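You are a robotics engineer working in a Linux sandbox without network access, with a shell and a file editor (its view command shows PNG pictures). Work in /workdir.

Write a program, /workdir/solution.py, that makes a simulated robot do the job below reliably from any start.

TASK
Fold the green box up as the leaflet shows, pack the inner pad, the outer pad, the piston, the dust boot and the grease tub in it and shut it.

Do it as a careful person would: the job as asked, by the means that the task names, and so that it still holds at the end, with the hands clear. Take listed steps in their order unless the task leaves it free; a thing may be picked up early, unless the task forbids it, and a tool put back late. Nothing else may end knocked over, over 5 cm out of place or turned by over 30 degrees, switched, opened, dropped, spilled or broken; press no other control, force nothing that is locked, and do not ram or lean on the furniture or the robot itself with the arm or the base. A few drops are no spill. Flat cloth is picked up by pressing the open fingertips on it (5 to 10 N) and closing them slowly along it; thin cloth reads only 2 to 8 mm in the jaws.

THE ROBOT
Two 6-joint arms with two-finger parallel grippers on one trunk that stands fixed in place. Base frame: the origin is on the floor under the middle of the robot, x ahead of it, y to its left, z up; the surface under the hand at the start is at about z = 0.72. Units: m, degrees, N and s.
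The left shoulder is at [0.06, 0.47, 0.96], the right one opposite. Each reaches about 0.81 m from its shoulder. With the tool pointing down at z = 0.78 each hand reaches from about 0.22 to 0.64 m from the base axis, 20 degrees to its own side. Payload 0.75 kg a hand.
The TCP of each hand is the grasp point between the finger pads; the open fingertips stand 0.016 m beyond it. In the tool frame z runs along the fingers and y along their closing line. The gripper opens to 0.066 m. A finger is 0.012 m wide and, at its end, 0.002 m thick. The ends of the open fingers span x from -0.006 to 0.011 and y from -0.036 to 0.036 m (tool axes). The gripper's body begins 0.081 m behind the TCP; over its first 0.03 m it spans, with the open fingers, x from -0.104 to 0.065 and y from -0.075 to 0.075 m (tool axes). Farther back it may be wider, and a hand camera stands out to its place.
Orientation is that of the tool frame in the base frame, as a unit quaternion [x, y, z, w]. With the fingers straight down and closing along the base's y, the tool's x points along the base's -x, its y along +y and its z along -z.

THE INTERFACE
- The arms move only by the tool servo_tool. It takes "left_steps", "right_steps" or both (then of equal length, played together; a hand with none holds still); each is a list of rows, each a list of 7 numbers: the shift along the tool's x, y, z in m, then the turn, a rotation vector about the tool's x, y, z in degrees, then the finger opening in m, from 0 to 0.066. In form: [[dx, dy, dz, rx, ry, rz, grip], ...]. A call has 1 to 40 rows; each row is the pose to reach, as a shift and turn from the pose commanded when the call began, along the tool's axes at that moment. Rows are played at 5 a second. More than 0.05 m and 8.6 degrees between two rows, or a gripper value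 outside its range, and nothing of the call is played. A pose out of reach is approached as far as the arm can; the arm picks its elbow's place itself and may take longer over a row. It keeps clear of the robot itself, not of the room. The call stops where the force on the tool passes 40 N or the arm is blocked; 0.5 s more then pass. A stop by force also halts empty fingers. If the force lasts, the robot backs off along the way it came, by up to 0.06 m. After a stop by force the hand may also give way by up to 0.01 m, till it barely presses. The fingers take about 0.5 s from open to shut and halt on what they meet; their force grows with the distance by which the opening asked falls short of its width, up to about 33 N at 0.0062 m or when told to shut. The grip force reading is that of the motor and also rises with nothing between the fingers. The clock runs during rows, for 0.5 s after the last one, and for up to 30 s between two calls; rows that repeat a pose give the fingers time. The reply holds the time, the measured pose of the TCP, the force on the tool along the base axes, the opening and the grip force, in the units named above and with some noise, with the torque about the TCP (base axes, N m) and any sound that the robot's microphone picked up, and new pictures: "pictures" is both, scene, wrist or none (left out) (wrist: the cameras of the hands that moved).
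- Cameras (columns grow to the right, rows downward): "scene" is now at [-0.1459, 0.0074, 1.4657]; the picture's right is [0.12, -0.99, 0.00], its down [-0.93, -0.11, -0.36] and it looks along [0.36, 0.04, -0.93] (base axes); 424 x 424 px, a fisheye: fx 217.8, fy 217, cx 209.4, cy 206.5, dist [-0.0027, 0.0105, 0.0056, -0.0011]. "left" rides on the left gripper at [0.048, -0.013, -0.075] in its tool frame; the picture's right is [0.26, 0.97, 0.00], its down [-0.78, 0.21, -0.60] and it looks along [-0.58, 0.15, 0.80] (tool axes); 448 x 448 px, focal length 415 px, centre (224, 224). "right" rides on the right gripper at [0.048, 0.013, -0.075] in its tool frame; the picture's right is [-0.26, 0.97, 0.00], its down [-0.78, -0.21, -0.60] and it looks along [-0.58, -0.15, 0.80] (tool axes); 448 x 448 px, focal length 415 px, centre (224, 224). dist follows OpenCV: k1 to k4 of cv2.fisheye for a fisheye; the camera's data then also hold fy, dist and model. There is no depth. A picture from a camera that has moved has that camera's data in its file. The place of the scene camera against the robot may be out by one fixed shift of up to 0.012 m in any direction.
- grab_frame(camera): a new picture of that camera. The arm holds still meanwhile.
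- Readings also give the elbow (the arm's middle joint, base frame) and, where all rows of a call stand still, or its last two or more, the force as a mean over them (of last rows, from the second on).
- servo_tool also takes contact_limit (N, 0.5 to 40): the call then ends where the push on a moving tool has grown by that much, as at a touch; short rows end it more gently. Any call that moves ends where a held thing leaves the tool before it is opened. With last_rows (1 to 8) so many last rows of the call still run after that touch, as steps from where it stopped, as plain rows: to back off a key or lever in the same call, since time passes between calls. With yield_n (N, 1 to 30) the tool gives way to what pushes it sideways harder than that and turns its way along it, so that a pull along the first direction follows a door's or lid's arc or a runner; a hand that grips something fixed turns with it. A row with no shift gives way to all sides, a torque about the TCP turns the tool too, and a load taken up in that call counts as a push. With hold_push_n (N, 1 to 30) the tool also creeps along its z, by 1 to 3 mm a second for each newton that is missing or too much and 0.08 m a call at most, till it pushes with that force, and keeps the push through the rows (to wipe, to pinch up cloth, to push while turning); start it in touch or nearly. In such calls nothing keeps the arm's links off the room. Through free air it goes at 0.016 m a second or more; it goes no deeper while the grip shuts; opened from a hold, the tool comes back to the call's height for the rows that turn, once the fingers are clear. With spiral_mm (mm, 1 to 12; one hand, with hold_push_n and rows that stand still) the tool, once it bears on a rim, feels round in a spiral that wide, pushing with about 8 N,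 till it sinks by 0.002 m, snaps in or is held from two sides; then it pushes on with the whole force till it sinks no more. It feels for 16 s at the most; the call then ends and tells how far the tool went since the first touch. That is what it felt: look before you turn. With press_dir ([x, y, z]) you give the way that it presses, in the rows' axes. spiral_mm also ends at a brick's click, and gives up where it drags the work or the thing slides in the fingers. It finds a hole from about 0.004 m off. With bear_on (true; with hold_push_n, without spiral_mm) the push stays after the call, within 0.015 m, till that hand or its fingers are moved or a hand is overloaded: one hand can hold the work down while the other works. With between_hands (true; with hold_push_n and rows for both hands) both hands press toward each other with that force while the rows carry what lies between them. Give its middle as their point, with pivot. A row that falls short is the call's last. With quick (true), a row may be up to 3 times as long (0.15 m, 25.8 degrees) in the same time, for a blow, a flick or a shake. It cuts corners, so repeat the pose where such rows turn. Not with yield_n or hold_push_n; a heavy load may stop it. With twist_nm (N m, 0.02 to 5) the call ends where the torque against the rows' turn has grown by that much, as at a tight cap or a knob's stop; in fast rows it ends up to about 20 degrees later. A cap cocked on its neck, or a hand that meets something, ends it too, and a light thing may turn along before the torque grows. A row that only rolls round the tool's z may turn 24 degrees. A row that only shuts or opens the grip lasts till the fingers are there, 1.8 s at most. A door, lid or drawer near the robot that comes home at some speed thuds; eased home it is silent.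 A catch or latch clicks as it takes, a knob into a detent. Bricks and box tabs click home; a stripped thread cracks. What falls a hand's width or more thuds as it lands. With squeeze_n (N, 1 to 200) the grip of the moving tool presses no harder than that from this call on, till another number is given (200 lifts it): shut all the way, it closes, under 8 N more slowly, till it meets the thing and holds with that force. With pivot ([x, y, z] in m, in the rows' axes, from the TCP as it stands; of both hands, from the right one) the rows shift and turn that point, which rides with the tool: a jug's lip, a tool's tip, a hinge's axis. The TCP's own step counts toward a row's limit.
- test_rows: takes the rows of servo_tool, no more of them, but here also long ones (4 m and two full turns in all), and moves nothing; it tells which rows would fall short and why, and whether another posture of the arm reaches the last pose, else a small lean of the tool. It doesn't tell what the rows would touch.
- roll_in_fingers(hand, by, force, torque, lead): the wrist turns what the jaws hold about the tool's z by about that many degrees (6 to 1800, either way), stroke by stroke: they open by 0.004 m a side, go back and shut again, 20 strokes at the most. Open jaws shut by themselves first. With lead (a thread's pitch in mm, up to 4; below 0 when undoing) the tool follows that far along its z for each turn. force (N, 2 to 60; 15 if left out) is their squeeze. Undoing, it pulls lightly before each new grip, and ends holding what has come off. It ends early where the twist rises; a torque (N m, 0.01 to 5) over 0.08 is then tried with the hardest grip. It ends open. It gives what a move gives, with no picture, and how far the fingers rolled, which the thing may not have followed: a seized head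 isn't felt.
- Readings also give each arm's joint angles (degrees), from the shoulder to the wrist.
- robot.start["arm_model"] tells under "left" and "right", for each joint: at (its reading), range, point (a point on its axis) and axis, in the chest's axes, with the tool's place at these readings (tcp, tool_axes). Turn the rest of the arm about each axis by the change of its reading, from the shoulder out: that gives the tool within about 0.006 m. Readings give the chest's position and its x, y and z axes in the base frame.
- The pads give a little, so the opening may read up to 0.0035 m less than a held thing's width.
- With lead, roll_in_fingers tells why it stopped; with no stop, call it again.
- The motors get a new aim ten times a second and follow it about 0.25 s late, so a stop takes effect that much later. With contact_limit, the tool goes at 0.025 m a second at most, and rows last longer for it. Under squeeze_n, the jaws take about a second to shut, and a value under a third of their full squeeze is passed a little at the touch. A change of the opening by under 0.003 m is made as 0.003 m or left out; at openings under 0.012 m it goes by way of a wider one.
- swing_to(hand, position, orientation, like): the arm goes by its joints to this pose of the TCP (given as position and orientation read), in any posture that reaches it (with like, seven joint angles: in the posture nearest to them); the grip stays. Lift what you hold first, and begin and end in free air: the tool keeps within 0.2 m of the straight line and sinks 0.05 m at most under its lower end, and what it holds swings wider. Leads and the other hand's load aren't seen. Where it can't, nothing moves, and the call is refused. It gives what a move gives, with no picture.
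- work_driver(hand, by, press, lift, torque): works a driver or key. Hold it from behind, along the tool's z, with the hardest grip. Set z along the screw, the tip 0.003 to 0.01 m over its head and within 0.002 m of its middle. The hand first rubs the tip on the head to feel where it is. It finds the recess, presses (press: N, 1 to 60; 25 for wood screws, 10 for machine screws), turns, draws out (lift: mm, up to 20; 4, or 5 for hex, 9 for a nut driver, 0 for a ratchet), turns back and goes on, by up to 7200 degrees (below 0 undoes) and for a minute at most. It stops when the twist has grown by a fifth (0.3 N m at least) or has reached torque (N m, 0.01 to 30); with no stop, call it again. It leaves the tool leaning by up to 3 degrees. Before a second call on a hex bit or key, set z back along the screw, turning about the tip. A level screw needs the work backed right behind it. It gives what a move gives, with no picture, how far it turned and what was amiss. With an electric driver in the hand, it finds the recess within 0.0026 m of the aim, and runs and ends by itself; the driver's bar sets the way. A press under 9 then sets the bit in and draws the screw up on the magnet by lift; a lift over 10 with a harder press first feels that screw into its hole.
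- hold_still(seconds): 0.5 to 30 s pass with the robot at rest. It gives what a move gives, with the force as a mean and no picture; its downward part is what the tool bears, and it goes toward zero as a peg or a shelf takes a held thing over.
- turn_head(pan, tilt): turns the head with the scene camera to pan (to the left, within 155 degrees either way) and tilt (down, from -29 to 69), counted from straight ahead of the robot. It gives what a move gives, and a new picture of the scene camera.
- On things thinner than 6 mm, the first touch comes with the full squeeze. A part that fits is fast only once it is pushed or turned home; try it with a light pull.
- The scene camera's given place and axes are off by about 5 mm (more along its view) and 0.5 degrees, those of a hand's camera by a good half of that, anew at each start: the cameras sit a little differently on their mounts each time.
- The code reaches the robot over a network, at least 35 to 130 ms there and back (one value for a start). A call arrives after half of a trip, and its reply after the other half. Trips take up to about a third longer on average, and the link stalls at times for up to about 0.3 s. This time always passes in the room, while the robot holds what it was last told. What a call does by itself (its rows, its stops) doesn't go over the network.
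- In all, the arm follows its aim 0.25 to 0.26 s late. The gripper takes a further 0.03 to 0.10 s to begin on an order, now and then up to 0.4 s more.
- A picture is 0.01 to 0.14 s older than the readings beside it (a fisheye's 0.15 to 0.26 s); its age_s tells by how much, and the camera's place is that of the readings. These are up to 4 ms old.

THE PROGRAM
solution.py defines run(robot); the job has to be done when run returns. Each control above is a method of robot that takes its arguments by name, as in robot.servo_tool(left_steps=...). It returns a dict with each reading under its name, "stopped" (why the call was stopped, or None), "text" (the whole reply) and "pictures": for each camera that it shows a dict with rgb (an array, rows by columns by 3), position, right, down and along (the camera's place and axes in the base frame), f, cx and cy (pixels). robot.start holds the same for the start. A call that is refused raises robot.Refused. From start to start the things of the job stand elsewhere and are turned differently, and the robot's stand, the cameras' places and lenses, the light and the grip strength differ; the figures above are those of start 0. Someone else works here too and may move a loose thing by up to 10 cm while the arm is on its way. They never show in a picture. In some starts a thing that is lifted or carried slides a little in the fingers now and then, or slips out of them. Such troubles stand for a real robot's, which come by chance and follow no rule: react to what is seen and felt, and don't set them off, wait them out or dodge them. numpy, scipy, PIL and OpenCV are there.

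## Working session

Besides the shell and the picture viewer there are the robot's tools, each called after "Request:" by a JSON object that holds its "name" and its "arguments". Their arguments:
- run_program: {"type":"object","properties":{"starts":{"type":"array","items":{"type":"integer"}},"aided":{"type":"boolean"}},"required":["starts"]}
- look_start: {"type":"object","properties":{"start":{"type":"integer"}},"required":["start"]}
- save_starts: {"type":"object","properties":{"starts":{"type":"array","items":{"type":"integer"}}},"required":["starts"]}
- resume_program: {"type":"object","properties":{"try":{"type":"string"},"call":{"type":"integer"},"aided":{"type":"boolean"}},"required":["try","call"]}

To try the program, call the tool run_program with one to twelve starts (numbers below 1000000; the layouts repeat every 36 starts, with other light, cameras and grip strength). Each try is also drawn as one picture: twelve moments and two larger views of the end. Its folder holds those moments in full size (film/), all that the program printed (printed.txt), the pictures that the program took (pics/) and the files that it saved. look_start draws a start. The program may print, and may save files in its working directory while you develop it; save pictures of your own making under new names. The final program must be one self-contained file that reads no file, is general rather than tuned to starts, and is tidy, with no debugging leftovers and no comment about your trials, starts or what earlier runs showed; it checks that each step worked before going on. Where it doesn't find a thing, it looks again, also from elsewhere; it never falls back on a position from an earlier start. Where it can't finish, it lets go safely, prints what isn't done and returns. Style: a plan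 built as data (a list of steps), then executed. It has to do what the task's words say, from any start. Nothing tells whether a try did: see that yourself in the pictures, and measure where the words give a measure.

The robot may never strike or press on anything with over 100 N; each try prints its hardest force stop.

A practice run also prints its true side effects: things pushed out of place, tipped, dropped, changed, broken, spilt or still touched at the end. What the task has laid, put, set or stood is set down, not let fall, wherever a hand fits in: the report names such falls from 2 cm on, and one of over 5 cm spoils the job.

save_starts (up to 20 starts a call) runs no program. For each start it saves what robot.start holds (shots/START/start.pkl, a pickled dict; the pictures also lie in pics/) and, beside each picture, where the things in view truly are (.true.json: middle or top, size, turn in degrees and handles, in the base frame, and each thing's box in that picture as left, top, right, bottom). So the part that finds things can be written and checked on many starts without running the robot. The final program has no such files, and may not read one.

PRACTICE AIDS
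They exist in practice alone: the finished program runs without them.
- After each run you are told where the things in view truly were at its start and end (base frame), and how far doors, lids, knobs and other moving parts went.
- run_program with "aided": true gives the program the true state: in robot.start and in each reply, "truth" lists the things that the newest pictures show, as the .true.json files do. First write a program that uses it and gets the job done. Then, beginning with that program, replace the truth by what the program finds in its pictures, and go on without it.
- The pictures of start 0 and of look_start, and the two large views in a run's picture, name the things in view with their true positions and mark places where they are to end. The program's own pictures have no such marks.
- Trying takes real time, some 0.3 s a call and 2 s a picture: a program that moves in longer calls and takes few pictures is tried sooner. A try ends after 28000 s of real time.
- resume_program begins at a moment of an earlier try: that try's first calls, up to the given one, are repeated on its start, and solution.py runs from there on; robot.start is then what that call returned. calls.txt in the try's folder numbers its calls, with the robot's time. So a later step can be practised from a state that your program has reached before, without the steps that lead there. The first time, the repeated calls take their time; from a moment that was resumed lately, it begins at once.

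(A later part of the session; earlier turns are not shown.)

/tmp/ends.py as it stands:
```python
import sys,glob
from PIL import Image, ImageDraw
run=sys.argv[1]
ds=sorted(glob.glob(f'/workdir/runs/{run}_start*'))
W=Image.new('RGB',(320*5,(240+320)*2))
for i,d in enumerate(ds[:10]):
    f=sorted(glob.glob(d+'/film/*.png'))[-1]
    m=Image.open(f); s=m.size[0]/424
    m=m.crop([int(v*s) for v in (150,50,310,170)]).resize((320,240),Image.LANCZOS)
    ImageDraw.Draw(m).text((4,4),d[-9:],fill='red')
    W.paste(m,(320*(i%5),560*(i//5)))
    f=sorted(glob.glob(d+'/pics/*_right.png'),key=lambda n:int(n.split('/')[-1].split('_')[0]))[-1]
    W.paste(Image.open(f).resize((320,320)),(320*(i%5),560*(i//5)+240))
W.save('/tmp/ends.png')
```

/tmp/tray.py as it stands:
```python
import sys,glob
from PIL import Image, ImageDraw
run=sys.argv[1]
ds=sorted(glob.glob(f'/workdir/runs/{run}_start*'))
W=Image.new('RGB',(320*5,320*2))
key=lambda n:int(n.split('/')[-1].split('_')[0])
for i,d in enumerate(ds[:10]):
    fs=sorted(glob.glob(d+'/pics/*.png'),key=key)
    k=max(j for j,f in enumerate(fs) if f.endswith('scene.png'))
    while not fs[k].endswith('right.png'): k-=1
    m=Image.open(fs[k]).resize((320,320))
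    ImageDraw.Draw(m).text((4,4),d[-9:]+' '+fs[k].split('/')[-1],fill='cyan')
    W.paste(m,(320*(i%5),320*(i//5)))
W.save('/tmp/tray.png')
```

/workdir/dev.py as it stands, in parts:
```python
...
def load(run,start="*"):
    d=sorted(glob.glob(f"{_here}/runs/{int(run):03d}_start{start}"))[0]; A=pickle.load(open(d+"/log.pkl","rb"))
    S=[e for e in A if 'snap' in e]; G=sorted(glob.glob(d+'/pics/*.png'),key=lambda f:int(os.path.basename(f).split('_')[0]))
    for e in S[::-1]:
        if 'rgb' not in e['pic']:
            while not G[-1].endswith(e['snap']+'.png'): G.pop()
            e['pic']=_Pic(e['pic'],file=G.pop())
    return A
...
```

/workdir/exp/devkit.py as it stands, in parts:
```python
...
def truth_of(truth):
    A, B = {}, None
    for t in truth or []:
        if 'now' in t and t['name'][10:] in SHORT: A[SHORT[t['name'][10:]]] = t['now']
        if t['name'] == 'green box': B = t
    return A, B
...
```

Request:
{"name": "run_program", "arguments": {"starts": [2026,2030,2031,2033,2036,2042,2045,2050,2043,2029], "aided": false}}

```text
start 2026: the program ran to its end; ended at 1609 s after 756 calls; force stops 0; side effects: none; picture: runs/082_start2026/film.png
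truly, at the start (base frame, m): green box middle [0.352, 0.166, 0.721], turned -6.0 degrees; inner pad middle [0.26, -0.058, 0.728], turned -1.0 degrees; green box inside top [0.352, 0.167, 0.723], turned -6.0 degrees; outer pad middle [0.441, -0.095, 0.728], turned -24.0 degrees; piston middle [0.266, -0.136, 0.733], turned -77.0 degrees; dust boot middle [0.568, -0.066, 0.728], turned 113.0 degrees; grease tub middle [0.329, -0.139, 0.732], turned 104.0 degrees; green box back wall middle [0.362, 0.266, 0.721], turned to -0.0 degrees (shut 90.0, open 0.0); green box right side middle [0.477, 0.153, 0.721], turned to 0.0 degrees (shut 90.0, open 0.0); green box front wall middle [0.341, 0.065, 0.721], turned to -0.0 degrees (shut 90.0, open 0.0); green box right back ear middle [0.487, 0.253, 0.721], turned to 0.0 degrees (shut 90.0, open 0.0); green box left side middle [0.227, 0.179, 0.721], turned to 0.0 degrees (shut 90.0, open 0.0); green box left back ear middle [0.237, 0.278, 0.721], turned to 0.0 degrees (shut 90.0, open 0.0); green box wall top middle [0.338, 0.038, 0.721], turned to -0.0 degrees (shut 90.0, open 0.0); coolant outlet middle [0.283, -0.273, 0.749], turned -90.0 degrees; green box lid middle [0.372, 0.361, 0.721], turned to 0.0 degrees (shut 90.0, open 0.0)
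truly, at the end (base frame, m): green box middle [0.337, -0.013, 0.721], turned -1.0 degrees; inner pad middle [0.293, -0.033, 0.731], turned 178.0 degrees; outer pad middle [0.3, 0.022, 0.731], turned 178.0 degrees; piston middle [0.404, -0.009, 0.736], turned -76.0 degrees; grease tub middle [0.37, 0.022, 0.735], turned 177.0 degrees; new thermostat middle [0.368, -0.443, 0.745], turned -90.0 degrees; scrap tray middle [0.378, -0.593, 0.735], turned -90.0 degrees; rusty thermostat middle [0.498, -0.443, 0.745], turned -90.0 degrees; coolant outlet middle [0.283, -0.273, 0.749], turned -90.0 degrees
truly, parts that move: green box back wall turns from 90 (shut) to 0 (open) degrees: -0 at the start, -0.8 to 90.6 on the way, 87.3 at the end; green box right side turns from 90 (shut) to 0 (open) degrees: 0 at the start, 0 to 158.3 on the way, 89.9 at the end; green box front wall turns from 90 (shut) to 0 (open) degrees: -0 at the start, -0 to 90.7 on the way, 89.5 at the end; green box right back ear turns from 90 (shut) to 0 (open) degrees: 0 at the start, -70.3 to 172 on the way, 89.4 at the end; green box left side turns from 90 (shut) to 0 (open) degrees: 0 at the start, 0 to 156.7 on the way, 91 at the end; green box left back ear turns from 90 (shut) to 0 (open) degrees: 0 at the start, -65.3 to 172 on the way, 89.5 at the end; green box wall top turns from 90 (shut) to 0 (open) degrees: -0 at the start, -0.2 to 98.4 on the way, 79.6 at the end; green box lid turns from 90 (shut) to 0 (open) degrees: 0 at the start, -0.3 to 91.9 on the way, 91.9 at the end
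pack the piston: the piston is not between the fingers
The box is folded, packed and shut.

start 2030: the program ran to its end; ended at 1520 s after 717 calls; force stops 1, the hardest at 40 N; side effects: none; picture: runs/082_start2030/film.png
truly, at the start (base frame, m): green box middle [0.341, 0.208, 0.721], turned 23.0 degrees; inner pad middle [0.295, -0.036, 0.728], turned -35.0 degrees; green box inside top [0.341, 0.21, 0.723], turned 23.0 degrees; outer pad middle [0.274, -0.145, 0.728], turned 151.0 degrees; piston middle [0.382, -0.102, 0.733], turned -122.0 degrees; dust boot middle [0.515, -0.146, 0.728], turned -156.0 degrees; grease tub middle [0.512, -0.05, 0.732], turned -131.0 degrees; green box front wall middle [0.38, 0.115, 0.721], turned to -0.0 degrees (shut 90.0, open 0.0); green box inner wall middle [0.401, 0.065, 0.721], turned to -0.0 degrees (shut 90.0, open 0.0); green box right side middle [0.458, 0.257, 0.721], turned to 0.0 degrees (shut 90.0, open 0.0); green box back wall middle [0.303, 0.302, 0.721], turned to -0.0 degrees (shut 90.0, open 0.0); coolant outlet middle [0.283, -0.273, 0.749], turned -90.0 degrees; green box wall top middle [0.391, 0.09, 0.721], turned to -0.0 degrees (shut 90.0, open 0.0); green box right front ear middle [0.497, 0.162, 0.721], turned to -0.0 degrees (shut 90.0, open 0.0); green box left side middle [0.225, 0.16, 0.721], turned to 0.0 degrees (shut 90.0, open 0.0); green box right back ear middle [0.419, 0.349, 0.721], turned to 0.0 degrees (shut 90.0, open 0.0)
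truly, at the end (base frame, m): green box middle [0.342, -0.019, 0.721], turned -1.0 degrees; inner pad middle [0.297, -0.035, 0.731], turned 0.0 degrees; green box inside top [0.342, -0.017, 0.723], turned -1.0 degrees; outer pad middle [0.312, 0.022, 0.731], turned 180.0 degrees; piston middle [0.412, -0.015, 0.736], turned -18.0 degrees; dust boot middle [0.381, -0.054, 0.731], turned 111.0 degrees; grease tub middle [0.38, 0.015, 0.735], turned 153.0 degrees; new thermostat middle [0.368, -0.443, 0.745], turned -90.0 degrees; scrap tray middle [0.378, -0.593, 0.735], turned -90.0 degrees; rusty thermostat middle [0.498, -0.443, 0.745], turned -90.0 degrees; coolant outlet middle [0.283, -0.273, 0.749], turned -90.0 degrees
truly, parts that move: green box front wall turns from 90 (shut) to 0 (open) degrees: -0 at the start, -0 to 90.7 on the way, 89.5 at the end; green box inner wall turns from 90 (shut) to 0 (open) degrees: -0 at the start, -0.7 to 110.1 on the way, 99.5 at the end; green box right side turns from 90 (shut) to 0 (open) degrees: 0 at the start, 0 to 159.4 on the way, 91.2 at the end; green box back wall turns from 90 (shut) to 0 (open) degrees: -0 at the start, -0.2 to 90.6 on the way, 87.3 at the end; green box wall top turns from 90 (shut) to 0 (open) degrees: -0 at the start, -0.1 to 97.5 on the way, 79.5 at the end; green box right front ear turns from 90 (shut) to 0 (open) degrees: -0 at the start, -73.8 to 172 on the way, 89.6 at the end; green box left side turns from 90 (shut) to 0 (open) degrees: 0 at the start, 0 to 157.6 on the way, 91 at the end; green box right back ear turns from 90 (shut) to 0 (open) degrees: 0 at the start, -73.7 to 172 on the way, 89.5 at the end
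The box is folded, packed and shut.

start 2031: the program ran to its end; ended at 1653 s after 765 calls; force stops 0; side effects: none; picture: runs/082_start2031/film.png
truly, at the start (base frame, m): green box middle [0.382, 0.156, 0.721], turned -31.0 degrees; inner pad middle [0.57, -0.019, 0.728], turned -23.0 degrees; green box inside top [0.383, 0.157, 0.723], turned -31.0 degrees; outer pad middle [0.567, -0.122, 0.728], turned 74.0 degrees; piston middle [0.488, -0.103, 0.733], turned -86.0 degrees; dust boot middle [0.37, -0.134, 0.728], turned -113.0 degrees; grease tub middle [0.26, -0.033, 0.732], turned 173.0 degrees; coolant outlet middle [0.283, -0.273, 0.749], turned -90.0 degrees; green box front wall middle [0.33, 0.069, 0.721], turned to -0.0 degrees (shut 90.0, open 0.0); green box wall top middle [0.316, 0.046, 0.721], turned to -0.0 degrees (shut 90.0, open 0.0); green box left side middle [0.274, 0.22, 0.721], turned to 0.0 degrees (shut 90.0, open 0.0); green box inner wall middle [0.302, 0.023, 0.721], turned to -0.0 degrees (shut 90.0, open 0.0); green box right front ear middle [0.437, 0.004, 0.721], turned to -0.0 degrees (shut 90.0, open 0.0); green box back wall middle [0.433, 0.242, 0.721], turned to -0.0 degrees (shut 90.0, open 0.0); new thermostat middle [0.368, -0.443, 0.745], turned -90.0 degrees; green box right side middle [0.49, 0.091, 0.721], turned to 0.0 degrees (shut 90.0, open 0.0)
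truly, at the end (base frame, m): green box middle [0.342, -0.019, 0.721], turned -1.0 degrees; inner pad middle [0.3, -0.032, 0.731], turned 178.0 degrees; outer pad middle [0.311, 0.026, 0.731], turned 179.0 degrees; grease tub middle [0.38, 0.015, 0.735], turned -84.0 degrees; new thermostat middle [0.368, -0.443, 0.745], turned -90.0 degrees; scrap tray middle [0.378, -0.593, 0.735], turned -90.0 degrees; rusty thermostat middle [0.498, -0.443, 0.745], turned -90.0 degrees; coolant outlet middle [0.283, -0.273, 0.749], turned -90.0 degrees
truly, parts that move: green box front wall turns from 90 (shut) to 0 (open) degrees: -0 at the start, -0 to 90.6 on the way, 89.5 at the end; green box wall top turns from 90 (shut) to 0 (open) degrees: -0 at the start, -0.3 to 98.4 on the way, 79.8 at the end; green box left side turns from 90 (shut) to 0 (open) degrees: 0 at the start, 0 to 156.6 on the way, 91.3 at the end; green box inner wall turns from 90 (shut) to 0 (open) degrees: -0 at the start, -0.3 to 110.4 on the way, 99.3 at the end; green box right front ear turns from 90 (shut) to 0 (open) degrees: -0 at the start, -70.4 to 172 on the way, 89.6 at the end; green box back wall turns from 90 (shut) to 0 (open) degrees: -0 at the start, -0.1 to 90.6 on the way, 87.3 at the end; green box right side turns from 90 (shut) to 0 (open) degrees: 0 at the start, 0 to 158.2 on the way, 91.4 at the end; green box left lid wing turns from 90 (shut) to 0 (open) degrees: 0 at the start, 0 to 151.9 on the way, 90 at the end
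pack the outer pad: the outer pad does not lie clear of the walls
pack the outer pad: the outer pad does not lie clear of the walls
The box is folded, packed and shut.

start 2033: the program ran to its end; ended at 1527 s after 738 calls; force stops 1, the hardest at 40 N; side effects: none; picture: runs/082_start2033/film.png
truly, at the start (base frame, m): green box middle [0.433, 0.109, 0.721], turned -3.0 degrees; inner pad middle [0.274, -0.047, 0.728], turned 151.0 degrees; green box inside top [0.433, 0.111, 0.723], turned -3.0 degrees; outer pad middle [0.416, -0.133, 0.728], turned 27.0 degrees; piston middle [0.252, -0.162, 0.733], turned 159.0 degrees; dust boot middle [0.59, -0.194, 0.728], turned 90.0 degrees; grease tub middle [0.508, -0.15, 0.732], turned -98.0 degrees; green box front wall middle [0.428, 0.009, 0.721], turned to -0.0 degrees (shut 90.0, open 0.0); green box left side middle [0.307, 0.116, 0.721], turned to 0.0 degrees (shut 90.0, open 0.0); green box back wall middle [0.438, 0.21, 0.721], turned to -0.0 degrees (shut 90.0, open 0.0); green box wall top middle [0.427, -0.019, 0.721], turned to -0.0 degrees (shut 90.0, open 0.0); green box left front ear middle [0.303, 0.013, 0.721], turned to -0.0 degrees (shut 90.0, open 0.0); green box left back ear middle [0.313, 0.216, 0.721], turned to 0.0 degrees (shut 90.0, open 0.0); green box right side middle [0.559, 0.103, 0.721], turned to 0.0 degrees (shut 90.0, open 0.0); green box inner wall middle [0.425, -0.045, 0.721], turned to -0.0 degrees (shut 90.0, open 0.0); green box right front ear middle [0.553, 0.001, 0.721], turned to -0.0 degrees (shut 90.0, open 0.0)
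truly, at the end (base frame, m): green box middle [0.348, -0.017, 0.721], turned -2.0 degrees; inner pad middle [0.301, -0.032, 0.731], turned 178.0 degrees; outer pad middle [0.314, 0.024, 0.731], turned 178.0 degrees; piston middle [0.42, -0.01, 0.736], turned -37.0 degrees; grease tub middle [0.386, 0.018, 0.735], turned 94.0 degrees; new thermostat middle [0.368, -0.443, 0.745], turned -90.0 degrees; scrap tray middle [0.378, -0.593, 0.735], turned -90.0 degrees; rusty thermostat middle [0.498, -0.443, 0.745], turned -90.0 degrees; coolant outlet middle [0.283, -0.273, 0.749], turned -90.0 degrees
truly, parts that move: green box front wall turns from 90 (shut) to 0 (open) degrees: -0 at the start, -0 to 90.6 on the way, 89.5 at the end; green box left side turns from 90 (shut) to 0 (open) degrees: 0 at the start, 0 to 157.8 on the way, 89.8 at the end; green box back wall turns from 90 (shut) to 0 (open) degrees: -0 at the start, -0.1 to 90.5 on the way, 87.3 at the end; green box wall top turns from 90 (shut) to 0 (open) degrees: -0 at the start, -0.2 to 98.2 on the way, 79.9 at the end; green box left front ear turns from 90 (shut) to 0 (open) degrees: -0 at the start, -68.3 to 170.8 on the way, 89.6 at the end; green box left back ear turns from 90 (shut) to 0 (open) degrees: 0 at the start, -68.2 to 169.6 on the way, 89.4 at the end; green box right side turns from 90 (shut) to 0 (open) degrees: 0 at the start, 0 to 158.8 on the way, 89.8 at the end; green box inner wall turns from 90 (shut) to 0 (open) degrees: -0 at the start, -0 to 110.6 on the way, 99.1 at the end
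pack the outer pad: the outer pad has slipped from the fingers
The box is folded, packed and shut.

start 2036: the program ran to its end; ended at 1535 s after 714 calls; force stops 0; side effects: none; picture: runs/082_start2036/film.png
truly, at the start (base frame, m): green box middle [0.334, 0.239, 0.721], turned -18.0 degrees; inner pad middle [0.44, -0.136, 0.728], turned 130.0 degrees; green box inside top [0.335, 0.241, 0.723], turned -18.0 degrees; outer pad middle [0.302, -0.078, 0.728], turned 172.0 degrees; piston middle [0.575, -0.109, 0.733], turned 167.0 degrees; dust boot middle [0.291, -0.154, 0.728], turned -20.0 degrees; grease tub middle [0.443, -0.044, 0.732], turned 170.0 degrees; green box right front ear middle [0.422, 0.103, 0.721], turned to -0.0 degrees (shut 90.0, open 0.0); green box right side middle [0.454, 0.2, 0.721], turned to 0.0 degrees (shut 90.0, open 0.0); green box front wall middle [0.303, 0.143, 0.721], turned to -0.0 degrees (shut 90.0, open 0.0); green box wall top middle [0.295, 0.117, 0.721], turned to -0.0 degrees (shut 90.0, open 0.0); green box inner wall middle [0.286, 0.092, 0.721], turned to -0.0 degrees (shut 90.0, open 0.0); green box right back ear middle [0.485, 0.296, 0.721], turned to 0.0 degrees (shut 90.0, open 0.0); green box back wall middle [0.365, 0.335, 0.721], turned to -0.0 degrees (shut 90.0, open 0.0); green box left side middle [0.215, 0.278, 0.721], turned to 0.0 degrees (shut 90.0, open 0.0); green box left back ear middle [0.246, 0.373, 0.721], turned to 0.0 degrees (shut 90.0, open 0.0)
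truly, at the end (base frame, m): green box middle [0.348, -0.011, 0.721], turned 0.0 degrees; inner pad middle [0.301, -0.028, 0.731], turned -179.0 degrees; outer pad middle [0.315, 0.028, 0.731], turned 180.0 degrees; piston middle [0.413, -0.005, 0.736], turned 153.0 degrees; grease tub middle [0.378, 0.025, 0.735], turned 165.0 degrees; new thermostat middle [0.318, -0.443, 0.745], turned -90.0 degrees; rusty thermostat middle [0.448, -0.443, 0.745], turned -90.0 degrees; scrap tray middle [0.328, -0.593, 0.735], turned -90.0 degrees; coolant outlet middle [0.233, -0.273, 0.749], turned -90.0 degrees; leaflet middle [0.687, -0.433, 0.853], turned -90.0 degrees
truly, parts that move: green box right front ear turns from 90 (shut) to 0 (open) degrees: -0 at the start, -71.5 to 172 on the way, 89.6 at the end; green box right side turns from 90 (shut) to 0 (open) degrees: 0 at the start, 0 to 158.8 on the way, 90 at the end; green box front wall turns from 90 (shut) to 0 (open) degrees: -0 at the start, -0.1 to 90.6 on the way, 89.5 at the end; green box wall top turns from 90 (shut) to 0 (open) degrees: -0 at the start, -0.2 to 98.4 on the way, 79.3 at the end; green box inner wall turns from 90 (shut) to 0 (open) degrees: -0 at the start, -0 to 111.1 on the way, 99.7 at the end; green box right back ear turns from 90 (shut) to 0 (open) degrees: 0 at the start, -71.5 to 172 on the way, 89.4 at the end; green box back wall turns from 90 (shut) to 0 (open) degrees: -0 at the start, -0.1 to 90.5 on the way, 87.4 at the end; green box left side turns from 90 (shut) to 0 (open) degrees: 0 at the start, 0 to 157.6 on the way, 90 at the end
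The box is folded, packed and shut.

start 2042: the program ran to its end; ended at 1452 s after 666 calls; force stops 1, the hardest at 40 N; side effects: none; picture: runs/082_start2042/film.png
truly, at the start (base frame, m): green box middle [0.415, 0.071, 0.721], turned 20.0 degrees; inner pad middle [0.282, -0.202, 0.728], turned 12.0 degrees; green box inside top [0.415, 0.073, 0.723], turned 20.0 degrees; outer pad middle [0.421, -0.19, 0.728], turned -144.0 degrees; piston middle [0.598, -0.168, 0.733], turned -131.0 degrees; dust boot middle [0.516, -0.147, 0.728], turned 152.0 degrees; grease tub middle [0.586, -0.07, 0.732], turned 179.0 degrees; green box back wall middle [0.38, 0.166, 0.721], turned to -0.0 degrees (shut 90.0, open 0.0); green box right side middle [0.533, 0.115, 0.721], turned to 0.0 degrees (shut 90.0, open 0.0); green box left side middle [0.298, 0.028, 0.721], turned to 0.0 degrees (shut 90.0, open 0.0); green box front wall middle [0.45, -0.023, 0.721], turned to -0.0 degrees (shut 90.0, open 0.0); green box right back ear middle [0.498, 0.209, 0.721], turned to 0.0 degrees (shut 90.0, open 0.0); green box left back ear middle [0.263, 0.122, 0.721], turned to 0.0 degrees (shut 90.0, open 0.0); green box wall top middle [0.46, -0.049, 0.721], turned to -0.0 degrees (shut 90.0, open 0.0); green box lid middle [0.347, 0.255, 0.721], turned to 0.0 degrees (shut 90.0, open 0.0); green box right front ear middle [0.569, 0.019, 0.721], turned to -0.0 degrees (shut 90.0, open 0.0)
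truly, at the end (base frame, m): green box middle [0.347, -0.005, 0.721], turned 0.0 degrees; inner pad middle [0.305, -0.024, 0.731], turned 0.0 degrees; outer pad middle [0.317, 0.036, 0.731], turned -180.0 degrees; grease tub middle [0.386, 0.036, 0.735], turned 162.0 degrees; new thermostat middle [0.368, -0.543, 0.745], turned -90.0 degrees; coolant outlet middle [0.283, -0.373, 0.749], turned -90.0 degrees; rusty thermostat middle [0.498, -0.543, 0.745], turned -90.0 degrees; scrap tray middle [0.378, -0.693, 0.735], turned -90.0 degrees
truly, parts that move: green box back wall turns from 90 (shut) to 0 (open) degrees: -0 at the start, -0.1 to 90.5 on the way, 87.5 at the end; green box right side turns from 90 (shut) to 0 (open) degrees: 0 at the start, 0 to 159.6 on the way, 91 at the end; green box left side turns from 90 (shut) to 0 (open) degrees: 0 at the start, 0 to 158.5 on the way, 91.1 at the end; green box front wall turns from 90 (shut) to 0 (open) degrees: -0 at the start, -0 to 90.6 on the way, 89.6 at the end; green box right back ear turns from 90 (shut) to 0 (open) degrees: 0 at the start, -74.2 to 172 on the way, 89.5 at the end; green box left back ear turns from 90 (shut) to 0 (open) degrees: 0 at the start, -71 to 172 on the way, 89.5 at the end; green box wall top turns from 90 (shut) to 0 (open) degrees: -0 at the start, -0.2 to 98.9 on the way, 81.2 at the end; green box lid turns from 90 (shut) to 0 (open) degrees: 0 at the start, -0.2 to 94.4 on the way, 94.4 at the end
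The box is folded, packed and shut.

start 2045: the program ran to its end; ended at 1574 s after 765 calls; force stops 0; side effects: none; picture: runs/082_start2045/film.png
truly, at the start (base frame, m): green box middle [0.345, 0.189, 0.721], turned 8.0 degrees; inner pad middle [0.241, -0.111, 0.728], turned 83.0 degrees; green box inside top [0.344, 0.19, 0.723], turned 8.0 degrees; outer pad middle [0.591, -0.037, 0.728], turned 14.0 degrees; piston middle [0.314, -0.107, 0.733], turned -152.0 degrees; dust boot middle [0.499, -0.02, 0.728], turned 70.0 degrees; grease tub middle [0.255, -0.007, 0.732], turned -108.0 degrees; green box back wall middle [0.33, 0.288, 0.721], turned to -0.0 degrees (shut 90.0, open 0.0); green box right side middle [0.469, 0.206, 0.721], turned to 0.0 degrees (shut 90.0, open 0.0); green box front wall middle [0.359, 0.089, 0.721], turned to -0.0 degrees (shut 90.0, open 0.0); green box right back ear middle [0.455, 0.305, 0.721], turned to 0.0 degrees (shut 90.0, open 0.0); green box wall top middle [0.363, 0.062, 0.721], turned to -0.0 degrees (shut 90.0, open 0.0); coolant outlet middle [0.283, -0.273, 0.749], turned -90.0 degrees; green box right front ear middle [0.483, 0.105, 0.721], turned to -0.0 degrees (shut 90.0, open 0.0); green box left side middle [0.22, 0.171, 0.721], turned to 0.0 degrees (shut 90.0, open 0.0); green box inner wall middle [0.366, 0.035, 0.721], turned to -0.0 degrees (shut 90.0, open 0.0)
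truly, at the end (base frame, m): green box middle [0.338, -0.022, 0.721], turned -1.0 degrees; inner pad middle [0.293, -0.039, 0.731], turned -1.0 degrees; outer pad middle [0.306, 0.023, 0.731], turned 178.0 degrees; piston middle [0.41, -0.019, 0.736], turned -23.0 degrees; grease tub middle [0.377, 0.009, 0.735], turned -124.0 degrees; new thermostat middle [0.368, -0.443, 0.745], turned -90.0 degrees; scrap tray middle [0.378, -0.593, 0.735], turned -90.0 degrees; rusty thermostat middle [0.498, -0.443, 0.745], turned -90.0 degrees; coolant outlet middle [0.283, -0.273, 0.749], turned -90.0 degrees
truly, parts that move: green box back wall turns from 90 (shut) to 0 (open) degrees: -0 at the start, -0.2 to 90.5 on the way, 87.3 at the end; green box right side turns from 90 (shut) to 0 (open) degrees: 0 at the start, 0 to 158.8 on the way, 90.8 at the end; green box front wall turns from 90 (shut) to 0 (open) degrees: -0 at the start, -0 to 90.6 on the way, 89.5 at the end; green box right back ear turns from 90 (shut) to 0 (open) degrees: 0 at the start, -71.1 to 172 on the way, 89.5 at the end; green box wall top turns from 90 (shut) to 0 (open) degrees: -0 at the start, -0.1 to 98.8 on the way, 79.8 at the end; green box right front ear turns from 90 (shut) to 0 (open) degrees: -0 at the start, -71.2 to 172 on the way, 90.8 at the end; green box left side turns from 90 (shut) to 0 (open) degrees: 0 at the start, 0 to 156.6 on the way, 90.9 at the end; green box inner wall turns from 90 (shut) to 0 (open) degrees: -0 at the start, -0.2 to 110.5 on the way, 99.3 at the end
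pack the dust boot: the dust boot does not lie clear of the walls
The box is folded, packed and shut.

start 2050: the program ran to its end; ended at 1408 s after 656 calls; force stops 0; side effects: none; picture: runs/082_start2050/film.png
truly, at the start (base frame, m): green box middle [0.419, 0.02, 0.721], turned -4.0 degrees; inner pad middle [0.285, -0.14, 0.728], turned -55.0 degrees; green box inside top [0.419, 0.021, 0.723], turned -4.0 degrees; outer pad middle [0.587, -0.211, 0.728], turned -152.0 degrees; piston middle [0.319, -0.273, 0.733], turned 165.0 degrees; dust boot middle [0.4, -0.211, 0.728], turned -4.0 degrees; grease tub middle [0.615, -0.116, 0.732], turned -122.0 degrees; green box left back ear middle [0.3, 0.128, 0.721], turned to 0.0 degrees (shut 90.0, open 0.0); green box left side middle [0.293, 0.028, 0.721], turned to 0.0 degrees (shut 90.0, open 0.0); green box back wall middle [0.426, 0.12, 0.721], turned to -0.0 degrees (shut 90.0, open 0.0); green box left lid wing middle [0.317, 0.226, 0.721], turned to 0.0 degrees (shut 90.0, open 0.0); green box lid middle [0.432, 0.215, 0.721], turned to 0.0 degrees (shut 90.0, open 0.0); green box left front ear middle [0.286, -0.074, 0.721], turned to -0.0 degrees (shut 90.0, open 0.0); green box front wall middle [0.412, -0.081, 0.721], turned to -0.0 degrees (shut 90.0, open 0.0); green box wall top middle [0.41, -0.108, 0.721], turned to -0.0 degrees (shut 90.0, open 0.0); green box right back ear middle [0.551, 0.111, 0.721], turned to 0.0 degrees (shut 90.0, open 0.0)
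truly, at the end (base frame, m): green box middle [0.347, -0.02, 0.721], turned -1.0 degrees; inner pad middle [0.304, -0.042, 0.731], turned -1.0 degrees; outer pad middle [0.315, 0.019, 0.731], turned 176.0 degrees; piston middle [0.417, -0.015, 0.736], turned -61.0 degrees; new thermostat middle [0.368, -0.543, 0.745], turned -90.0 degrees; coolant outlet middle [0.283, -0.373, 0.749], turned -90.0 degrees; rusty thermostat middle [0.498, -0.543, 0.745], turned -90.0 degrees; scrap tray middle [0.378, -0.693, 0.735], turned -90.0 degrees
truly, parts that move: green box left back ear turns from 90 (shut) to 0 (open) degrees: 0 at the start, -64.3 to 172 on the way, 90.8 at the end; green box left side turns from 90 (shut) to 0 (open) degrees: 0 at the start, 0 to 156.5 on the way, 91.1 at the end; green box back wall turns from 90 (shut) to 0 (open) degrees: -0 at the start, -0.1 to 90.6 on the way, 87.4 at the end; green box left lid wing turns from 90 (shut) to 0 (open) degrees: 0 at the start, 0 to 154.1 on the way, 91.1 at the end; green box lid turns from 90 (shut) to 0 (open) degrees: 0 at the start, -0.3 to 91.3 on the way, 91.3 at the end; green box left front ear turns from 90 (shut) to 0 (open) degrees: -0 at the start, -64.4 to 172 on the way, 89.6 at the end; green box front wall turns from 90 (shut) to 0 (open) degrees: -0 at the start, -0 to 90.6 on the way, 89.5 at the end; green box wall top turns from 90 (shut) to 0 (open) degrees: -0 at the start, -0.2 to 98.8 on the way, 80 at the end
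The box is folded, packed and shut.

start 2043: the program ran to its end; ended at 1632 s after 745 calls; force stops 0; side effects: none; picture: runs/082_start2043/film.png
truly, at the start (base frame, m): green box middle [0.454, 0.221, 0.721], turned 2.0 degrees; inner pad middle [0.359, -0.075, 0.728], turned -154.0 degrees; green box inside top [0.454, 0.223, 0.723], turned 2.0 degrees; outer pad middle [0.575, -0.067, 0.728], turned -42.0 degrees; piston middle [0.315, -0.158, 0.733], turned 93.0 degrees; dust boot middle [0.563, -0.204, 0.728], turned 82.0 degrees; grease tub middle [0.463, -0.042, 0.732], turned -124.0 degrees; coolant outlet middle [0.283, -0.273, 0.749], turned -90.0 degrees; green box left front ear middle [0.332, 0.114, 0.721], turned to -0.0 degrees (shut 90.0, open 0.0); green box left side middle [0.328, 0.216, 0.721], turned to 0.0 degrees (shut 90.0, open 0.0); green box front wall middle [0.457, 0.12, 0.721], turned to -0.0 degrees (shut 90.0, open 0.0); green box wall top middle [0.458, 0.093, 0.721], turned to -0.0 degrees (shut 90.0, open 0.0); green box left back ear middle [0.325, 0.317, 0.721], turned to 0.0 degrees (shut 90.0, open 0.0); green box inner wall middle [0.459, 0.066, 0.721], turned to -0.0 degrees (shut 90.0, open 0.0); green box back wall middle [0.45, 0.322, 0.721], turned to -0.0 degrees (shut 90.0, open 0.0); new thermostat middle [0.368, -0.443, 0.745], turned -90.0 degrees
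truly, at the end (base frame, m): green box middle [0.344, -0.012, 0.721], turned 0.0 degrees; inner pad middle [0.296, -0.026, 0.731], turned -180.0 degrees; green box inside top [0.344, -0.01, 0.723], turned 0.0 degrees; outer pad middle [0.313, 0.031, 0.731], turned 179.0 degrees; piston middle [0.41, -0.005, 0.736], turned -120.0 degrees; dust boot middle [0.378, -0.045, 0.731], turned -103.0 degrees; grease tub middle [0.378, 0.026, 0.735], turned -171.0 degrees; new thermostat middle [0.368, -0.443, 0.745], turned -90.0 degrees; scrap tray middle [0.378, -0.593, 0.735], turned -90.0 degrees; rusty thermostat middle [0.498, -0.443, 0.745], turned -90.0 degrees; coolant outlet middle [0.283, -0.273, 0.749], turned -90.0 degrees
truly, parts that move: green box left front ear turns from 90 (shut) to 0 (open) degrees: -0 at the start, -53 to 172 on the way, 89.6 at the end; green box left side turns from 90 (shut) to 0 (open) degrees: 0 at the start, 0 to 153 on the way, 91 at the end; green box front wall turns from 90 (shut) to 0 (open) degrees: -0 at the start, -0 to 90.6 on the way, 89.4 at the end; green box wall top turns from 90 (shut) to 0 (open) degrees: -0 at the start, -0.3 to 98 on the way, 88.6 at the end; green box left back ear turns from 90 (shut) to 0 (open) degrees: 0 at the start, -53 to 172 on the way, 89.8 at the end; green box inner wall turns from 90 (shut) to 0 (open) degrees: -0 at the start, -0.5 to 110.3 on the way, 90.6 at the end; green box back wall turns from 90 (shut) to 0 (open) degrees: -0 at the start, -0.2 to 90.6 on the way, 87.3 at the end; green box left lid wing turns from 90 (shut) to 0 (open) degrees: 0 at the start, 0 to 150.9 on the way, 88.9 at the end
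The box is folded, packed and shut.

start 2029: the program ran to its end; ended at 1479 s after 710 calls; force stops 0; side effects: none; picture: runs/082_start2029/film.png
truly, at the start (base frame, m): green box middle [0.347, 0.206, 0.721], turned 12.0 degrees; inner pad middle [0.598, -0.143, 0.728], turned -5.0 degrees; green box inside top [0.347, 0.208, 0.723], turned 12.0 degrees; outer pad middle [0.453, -0.072, 0.728], turned -172.0 degrees; piston middle [0.295, -0.06, 0.733], turned 160.0 degrees; dust boot middle [0.348, -0.141, 0.728], turned -97.0 degrees; grease tub middle [0.558, 0.074, 0.732], turned 170.0 degrees; green box inner wall middle [0.379, 0.055, 0.721], turned to -0.0 degrees (shut 90.0, open 0.0); coolant outlet middle [0.283, -0.273, 0.749], turned -90.0 degrees; green box wall top middle [0.374, 0.081, 0.721], turned to -0.0 degrees (shut 90.0, open 0.0); green box left front ear middle [0.245, 0.08, 0.721], turned to -0.0 degrees (shut 90.0, open 0.0); green box front wall middle [0.368, 0.108, 0.721], turned to -0.0 degrees (shut 90.0, open 0.0); green box back wall middle [0.326, 0.305, 0.721], turned to -0.0 degrees (shut 90.0, open 0.0); green box right side middle [0.47, 0.232, 0.721], turned to 0.0 degrees (shut 90.0, open 0.0); green box left side middle [0.224, 0.18, 0.721], turned to 0.0 degrees (shut 90.0, open 0.0); green box right back ear middle [0.449, 0.33, 0.721], turned to 0.0 degrees (shut 90.0, open 0.0)
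truly, at the end (base frame, m): green box middle [0.343, -0.016, 0.721], turned 0.0 degrees; inner pad middle [0.303, -0.033, 0.731], turned 0.0 degrees; outer pad middle [0.317, 0.022, 0.731], turned 0.0 degrees; piston middle [0.415, -0.014, 0.736], turned -61.0 degrees; grease tub middle [0.382, 0.017, 0.735], turned 65.0 degrees; new thermostat middle [0.368, -0.443, 0.745], turned -90.0 degrees; scrap tray middle [0.378, -0.593, 0.735], turned -90.0 degrees; rusty thermostat middle [0.498, -0.443, 0.745], turned -90.0 degrees; coolant outlet middle [0.283, -0.273, 0.749], turned -90.0 degrees
truly, parts that move: green box inner wall turns from 90 (shut) to 0 (open) degrees: -0 at the start, -0.9 to 111.2 on the way, 99.7 at the end; green box wall top turns from 90 (shut) to 0 (open) degrees: -0 at the start, -0.1 to 98.5 on the way, 79.3 at the end; green box left front ear turns from 90 (shut) to 0 (open) degrees: -0 at the start, -62.2 to 172 on the way, 89.6 at the end; green box front wall turns from 90 (shut) to 0 (open) degrees: -0 at the start, -0 to 90.5 on the way, 89.5 at the end; green box back wall turns from 90 (shut) to 0 (open) degrees: -0 at the start, -0.1 to 90.6 on the way, 87.3 at the end; green box right side turns from 90 (shut) to 0 (open) degrees: 0 at the start, 0 to 158.3 on the way, 89.9 at the end; green box left side turns from 90 (shut) to 0 (open) degrees: 0 at the start, 0 to 155.8 on the way, 89.9 at the end; green box right back ear turns from 90 (shut) to 0 (open) degrees: 0 at the start, -69.7 to 166 on the way, 89.4 at the end
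stand the left side upright: the box has been moved
The box is folded, packed and shut.
```

```bash
cd /workdir && cmp solution.py old/solution_082.py && cmp solution.py runs/082_start2043/solution.py && echo same && python3 /tmp/ends.py 082 && python3 /tmp/tray.py 082 && cat src/o_front.py | sed -n 95,197p | cut -c1-200
```

```text
same
    return front_options(lambda *how: (roll_stroke(*how), [pinch_way(*how)], seat_ways(*how)), room)


def front_hold(room):
    jobs = [roll_options(room)] + ([front_options(scoop_stroke, room), rub_options(room)] if room.angles.get('front', 0) < 22 else [])
    return 'left', hold_options(room, 'left', [(0, .055), (0, .04)], EY, lean=34), ('floor',), [(options, FRONT_WALL) for options in jobs]


def lift_front(room, goal):
    """Takes the inner wall's edge off the table; the bend goes into the crease behind it."""
    play(room, 'right', room.best('right', rub_options(room, goal), FRONT_WALL, 'inner wall'))
    room.expect(front=0., top=12., inner=10.)


def raise_front(room):
    stroke = room.best('right', front_options(scoop_stroke, room), FRONT_WALL, 'front wall')
    room.travel('right', stroke[0].pose, stroke[0].grip)
    room.rig.follow('right', stroke[:2])
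    room.rig.settle('right')
    room.rig.follow('right', stroke[2:])
    back_off(room, 'right')
    room.expect(front=33., top=12., inner=10.)


def seat_tabs(room, ways):
    """Rubs the double wall down until its tabs click into their slots, and lets go of it."""
    rig, arm = room.rig, room.rig.arm['right']
    for squeeze in (14, 20, 9):
        if rig.clicks < 2:
            rig.follow('right', ways[:2], squeeze_n=7)
            rig.follow('right', ways[1:], squeeze_n=squeeze)
            sync(rig, room, 'seat', 'right')  # DEV
    free = raised(arm.aim, max(0, apply(arm.pose, TIP)[2] - apply(arm.aim, TIP)[2]))
    rig.follow('right', [Way(free, 0., wait=1), Way(free, .015, wait=3), Way(raised(free, .015), .02, step=.006)])
    rig.follow('right', [Way(raised(free, .03), .03), Way(raised(free, .08), .03)], squeeze_n=200)
    room.expect(front=89., top=80., inner=100.)


def pinch_walls(room, pinch):
    """Squeezes the double wall until its creases have given way. Tells whether the hand still has it."""
    rig, arm = room.rig, room.rig.arm['right']
    for attempt in range(3):
        if attempt:
            opening = arm.width + .006
            rig.follow('right', [Way(arm.aim, opening, wait=2), Way(pinch.pose, opening, -10 * EZ, .004, wait=3)])
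        if not rig.follow('right', [pinch]):
            return False
        rig.wait(9)
        sync(rig, room, 'pinch', 'right')  # DEV
        if arm.width < .0135:
            break
    return True


def roll_over(room):
    """Rolls the inner wall over, pinches it, and seats it in the same grip."""
    rig = room.rig
    (above, *roll), (pinch,), seat = room.best('right', roll_options(room), FRONT_WALL, 'inner wall')
    room.travel('right', above.pose, above.grip)
    rig.follow('right', roll, squeeze_n=200)
    sync(rig, room, 'roll', 'right')  # DEV
    if np.linalg.norm(apply(rig.arm['right'].pose, TIP) - apply(roll[-1].pose, TIP)) < .018 and pinch_walls(room, pinch):
        rig.follow('right', seat[:3], squeeze_n=14)
        sync(rig, room, 'rub', 'right')  # DEV
        seat_tabs(room, seat[3:])
    back_off(room, 'right')
    room.expect(front=89., top=80., inner=100.)


def seat_again(room):
    ways = room.best('right', front_options(seat_ways, room), FRONT_WALL, 'inner wall')[4:]
    room.travel('right', raised(ways[0].pose, .06), .03)
    room.rig.follow('right', [Way(ways[0].pose, .03)])
    room.rig.settle('right')
    seat_tabs(room, ways[:1] + ways)


def fold_front(room):
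    """The left hand holds the floor, and the right one takes the front wall on from where it stands."""
    hold(room, *front_hold(room))
    goal, scooped, rolled = 50., False, False
    for _ in range(9):
        inspect(room, 'right', ('front',))
        front, top, inner = (room.angles[name] for name in FRONT)
        if front > 78 and room.rig.clicks >= 2:
            room.angles.update(front=89.5, top=80., inner=100.)
            return let_go(room, 'left')
        if front > 78:
            seat_again(room)
        elif rolled:
            raise Trouble('the inner wall has sprung back')
        elif front > 22:
            roll_over(room)
            rolled = True
        elif under_edge(0, (front, top, inner), 0, 0)[2] > .005 and not scooped:
            raise_front(room)
            scooped = True
        else:
            lift_front(room, goal)
            goal, scooped = goal + 5, False
    raise Trouble('the tabs have not clicked')
```

View /tmp/ends.png

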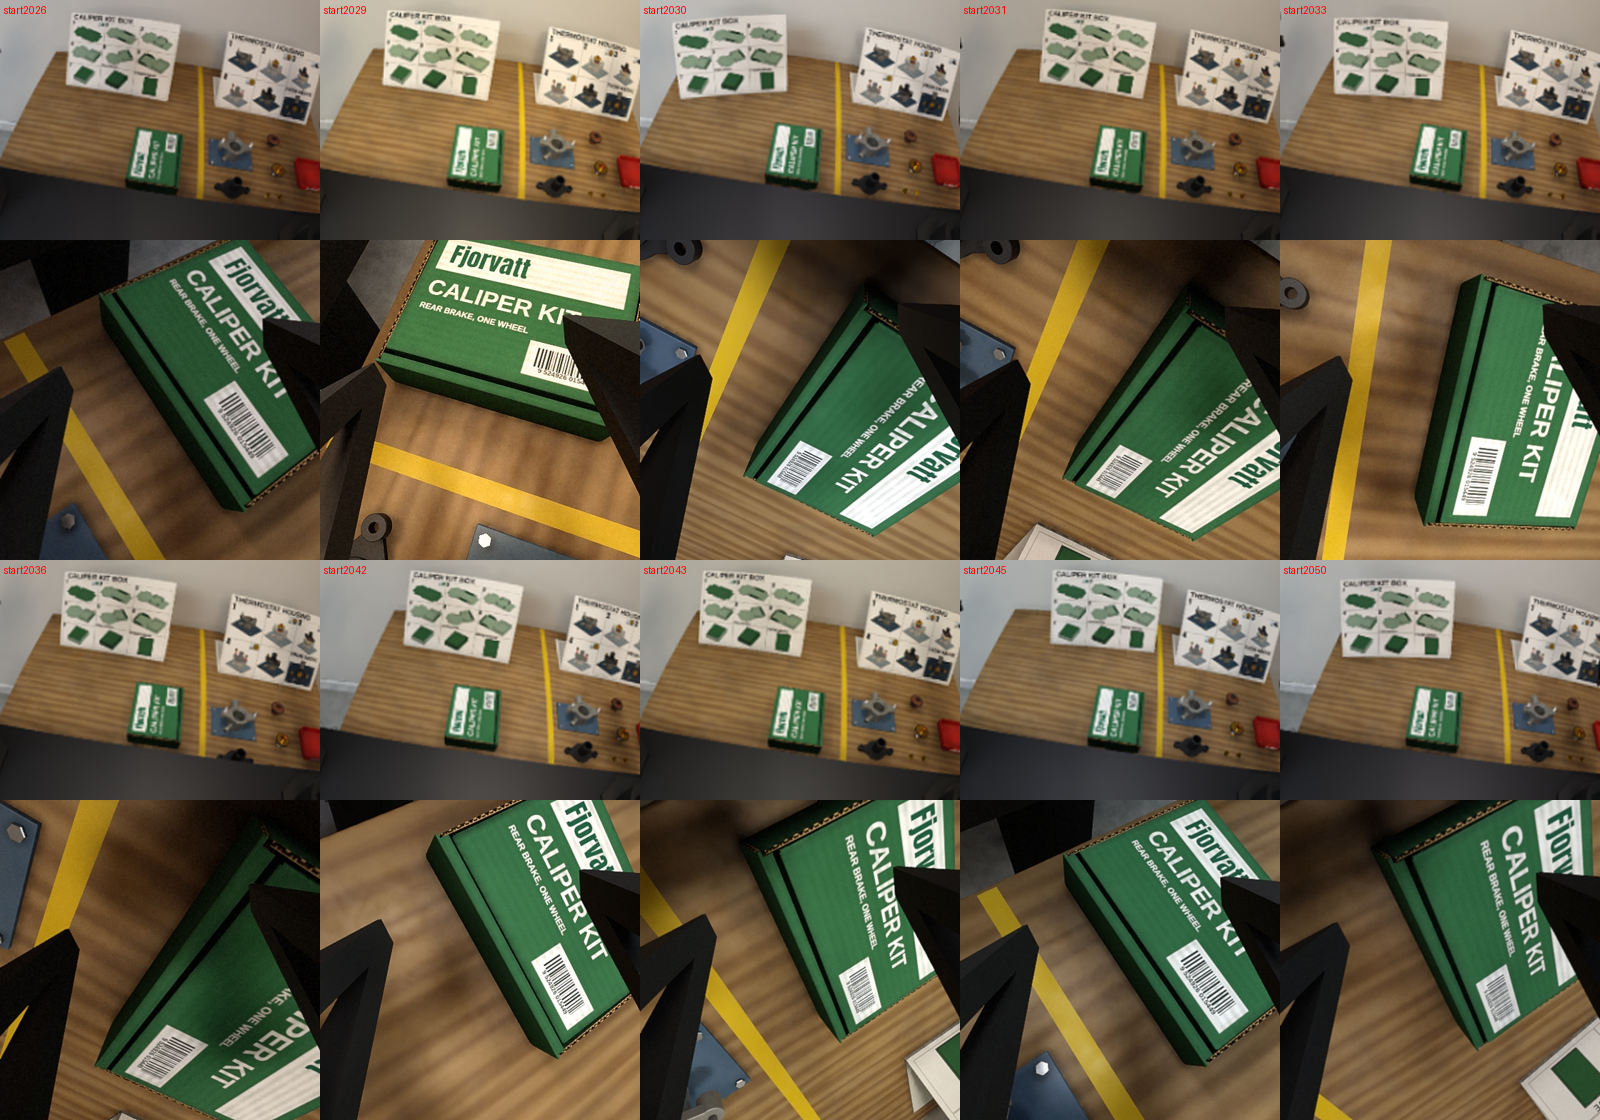

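View /tmp/tray.png

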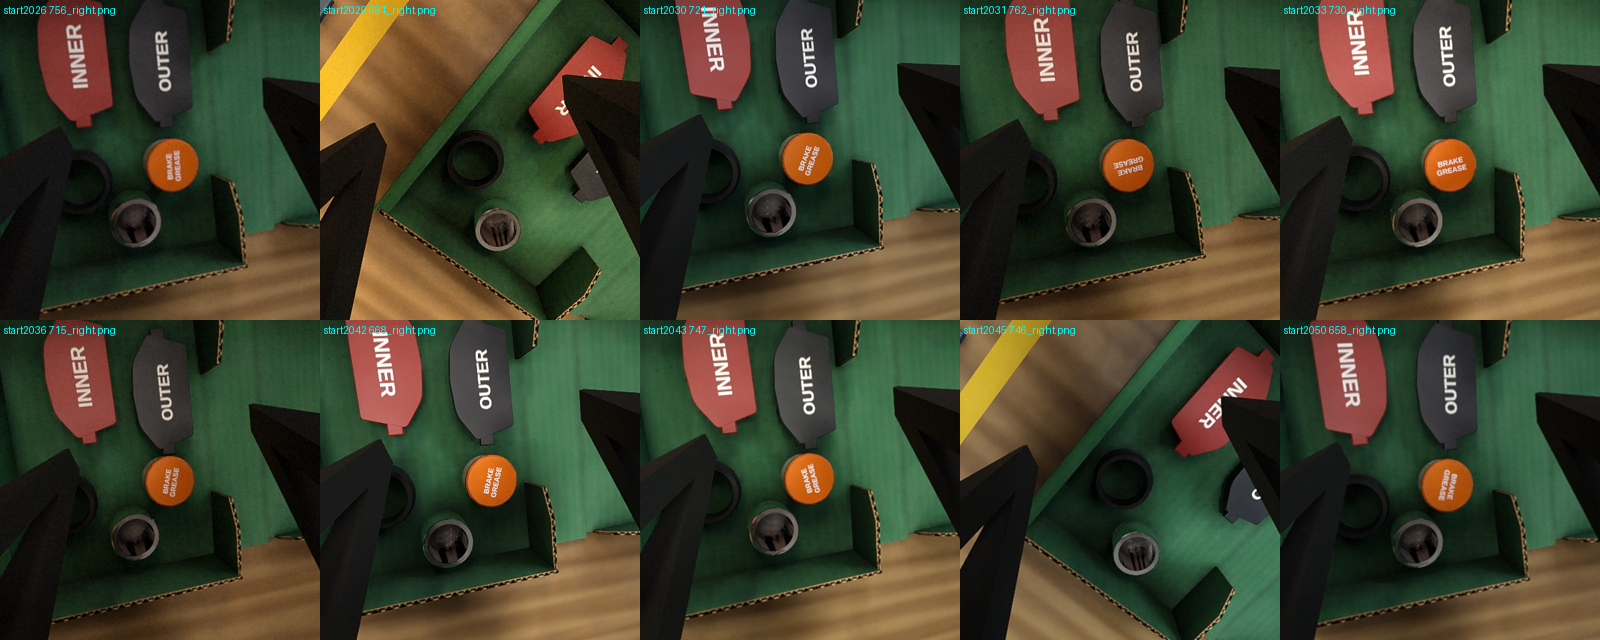

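```bash
cd /workdir && cat > /tmp/t6.py <<'E'
import sys; sys.path.insert(0,'/workdir')
from dev import *
for run,start in ((74,60),(74,64),(75,77),(75,94)):
    last=None; out=[]
    for e in load(run,start):
        if e.get('truth') and 'reply' in e:
            A=truth_of(e['truth'])[0]
            if 'top' in A and 'inner' in A and A['top']>55:
                k=(round(A['top']),round(A['inner']),e.get('clicks',0))
                if last is None or abs(k[0]-last[0])>1 or k[2]!=last[2]: out.append('%d:%d/%d c%d'%(e['n'],*k)); last=k
    print(run,start,*out)
E
python3 /tmp/t6.py; grep -n "clicks" src/f_rig.py | cut -c1-170; grep -h "^[0-9]* \(seat\|rub\|pinch\) " runs/075_start77/out.txt | cut -c1-200; grep -h -i "click" runs/075_start77/out.txt | head -3 | cut -c1-200; grep -n "'top'\|'inner'" src/c_model.py | cut -c1-200; ls v | grep -i leaf
```

```text
74 60
74 64
75 77
75 94
79:        self.scene_error, self.carrying, self.clicks = np.eye(4), False, 0
88:        self.clicks += str(reply.get('heard')).count('click')
96:        self.log.append(dict(reply={k: v for k, v in reply.items() if k != 'pictures'}, n=self.robot.n, state=dump_state(self), scene_error=self.scene_error, clicks=se
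405 pinch      tip -19 -70 25.3 miss 1.4 4.5 19.6 F 1 1 10 w 21.5 g 21 | fearL 92.4 inner 59.4 top 96.9 | 335 69 721 y2 t0
408 pinch      tip -18 -69 21.3 miss 2.2 5.4 15.5 F 1 1 3 w 22.7 g 21 | fearR 92.5 inner 64.0 sideL 91.4 top 93.6 | 335 69 721 y2 t0
411 pinch      tip -18 -70 21.7 miss 2.2 4.1 15.9 F -2 -4 4 w 19.5 g 23 | inner 83.9 top 80.1 | 335 69 722 y2 t0
412 rub        tip -17 -70 14.3 miss 2.7 3.4 6.3 F -2 -8 26 w 18.7 g 14 | fearL 91.7 fearR 91.0 front 89.8 inner 86.2 top 79.5 | 335 69 721 y2 t0
414 seat       tip -21 -72 20.6 miss -1.3 1.0 0.6 F -8 -17 24 w 16.4 g 14 | fearL 89.6 fearR 89.6 front 88.7 inner 88.1 | 335 68 721 y2 t0
416 seat       tip -22 -72 21.6 miss -1.7 1.2 1.6 F -4 -10 27 w 14.8 g 23 | front 90.5 inner 95.1 top 73.6 | 334 68 721 y2 t0
418 seat       tip -23 -73 13.0 miss -3.2 0.2 -7.0 F -1 -2 17 w 16.9 g 10 | front 88.9 inner 93.4 top 76.2 | 334 67 721 y1 t0
463 pinch      tip -19 -73 12.4 miss 0.8 1.5 6.6 F 5 6 1 w 11.4 g 23 | fearL 90.0 fearR 90.0 inner 110.6 top 69.5 | 331 72 722 y1 t0
464 rub        tip -19 -72 2.2 miss 0.7 0.9 -5.8 F -3 -11 18 w 9.0 g 12 | inner 100.3 top 80.2 | 331 72 721 y1 t0 heard=click, click
464 rub        tip -19 -72 2.2 miss 0.7 0.9 -5.8 F -3 -11 18 w 9.0 g 12 | inner 100.3 top 80.2 | 331 72 721 y1 t0 heard=click, click
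16:        'top': ('front', (0, -124.7), -EX, _both([(98.5, -131.5), (98.5, -124.7)])),
17:        'inner': ('top', (0, -131.5), -EX, _both([(38.5, -176.3), (40, -179.3), (71.5, -179.3), (73.5, -176.3), (94.7, -176.3), (98.7, -131.5)])),
35:SIDES, EARS, FRONT = ('sideR', 'sideL'), ('bearL', 'fearL', 'bearR', 'fearR'), ('front', 'top', 'inner')
```

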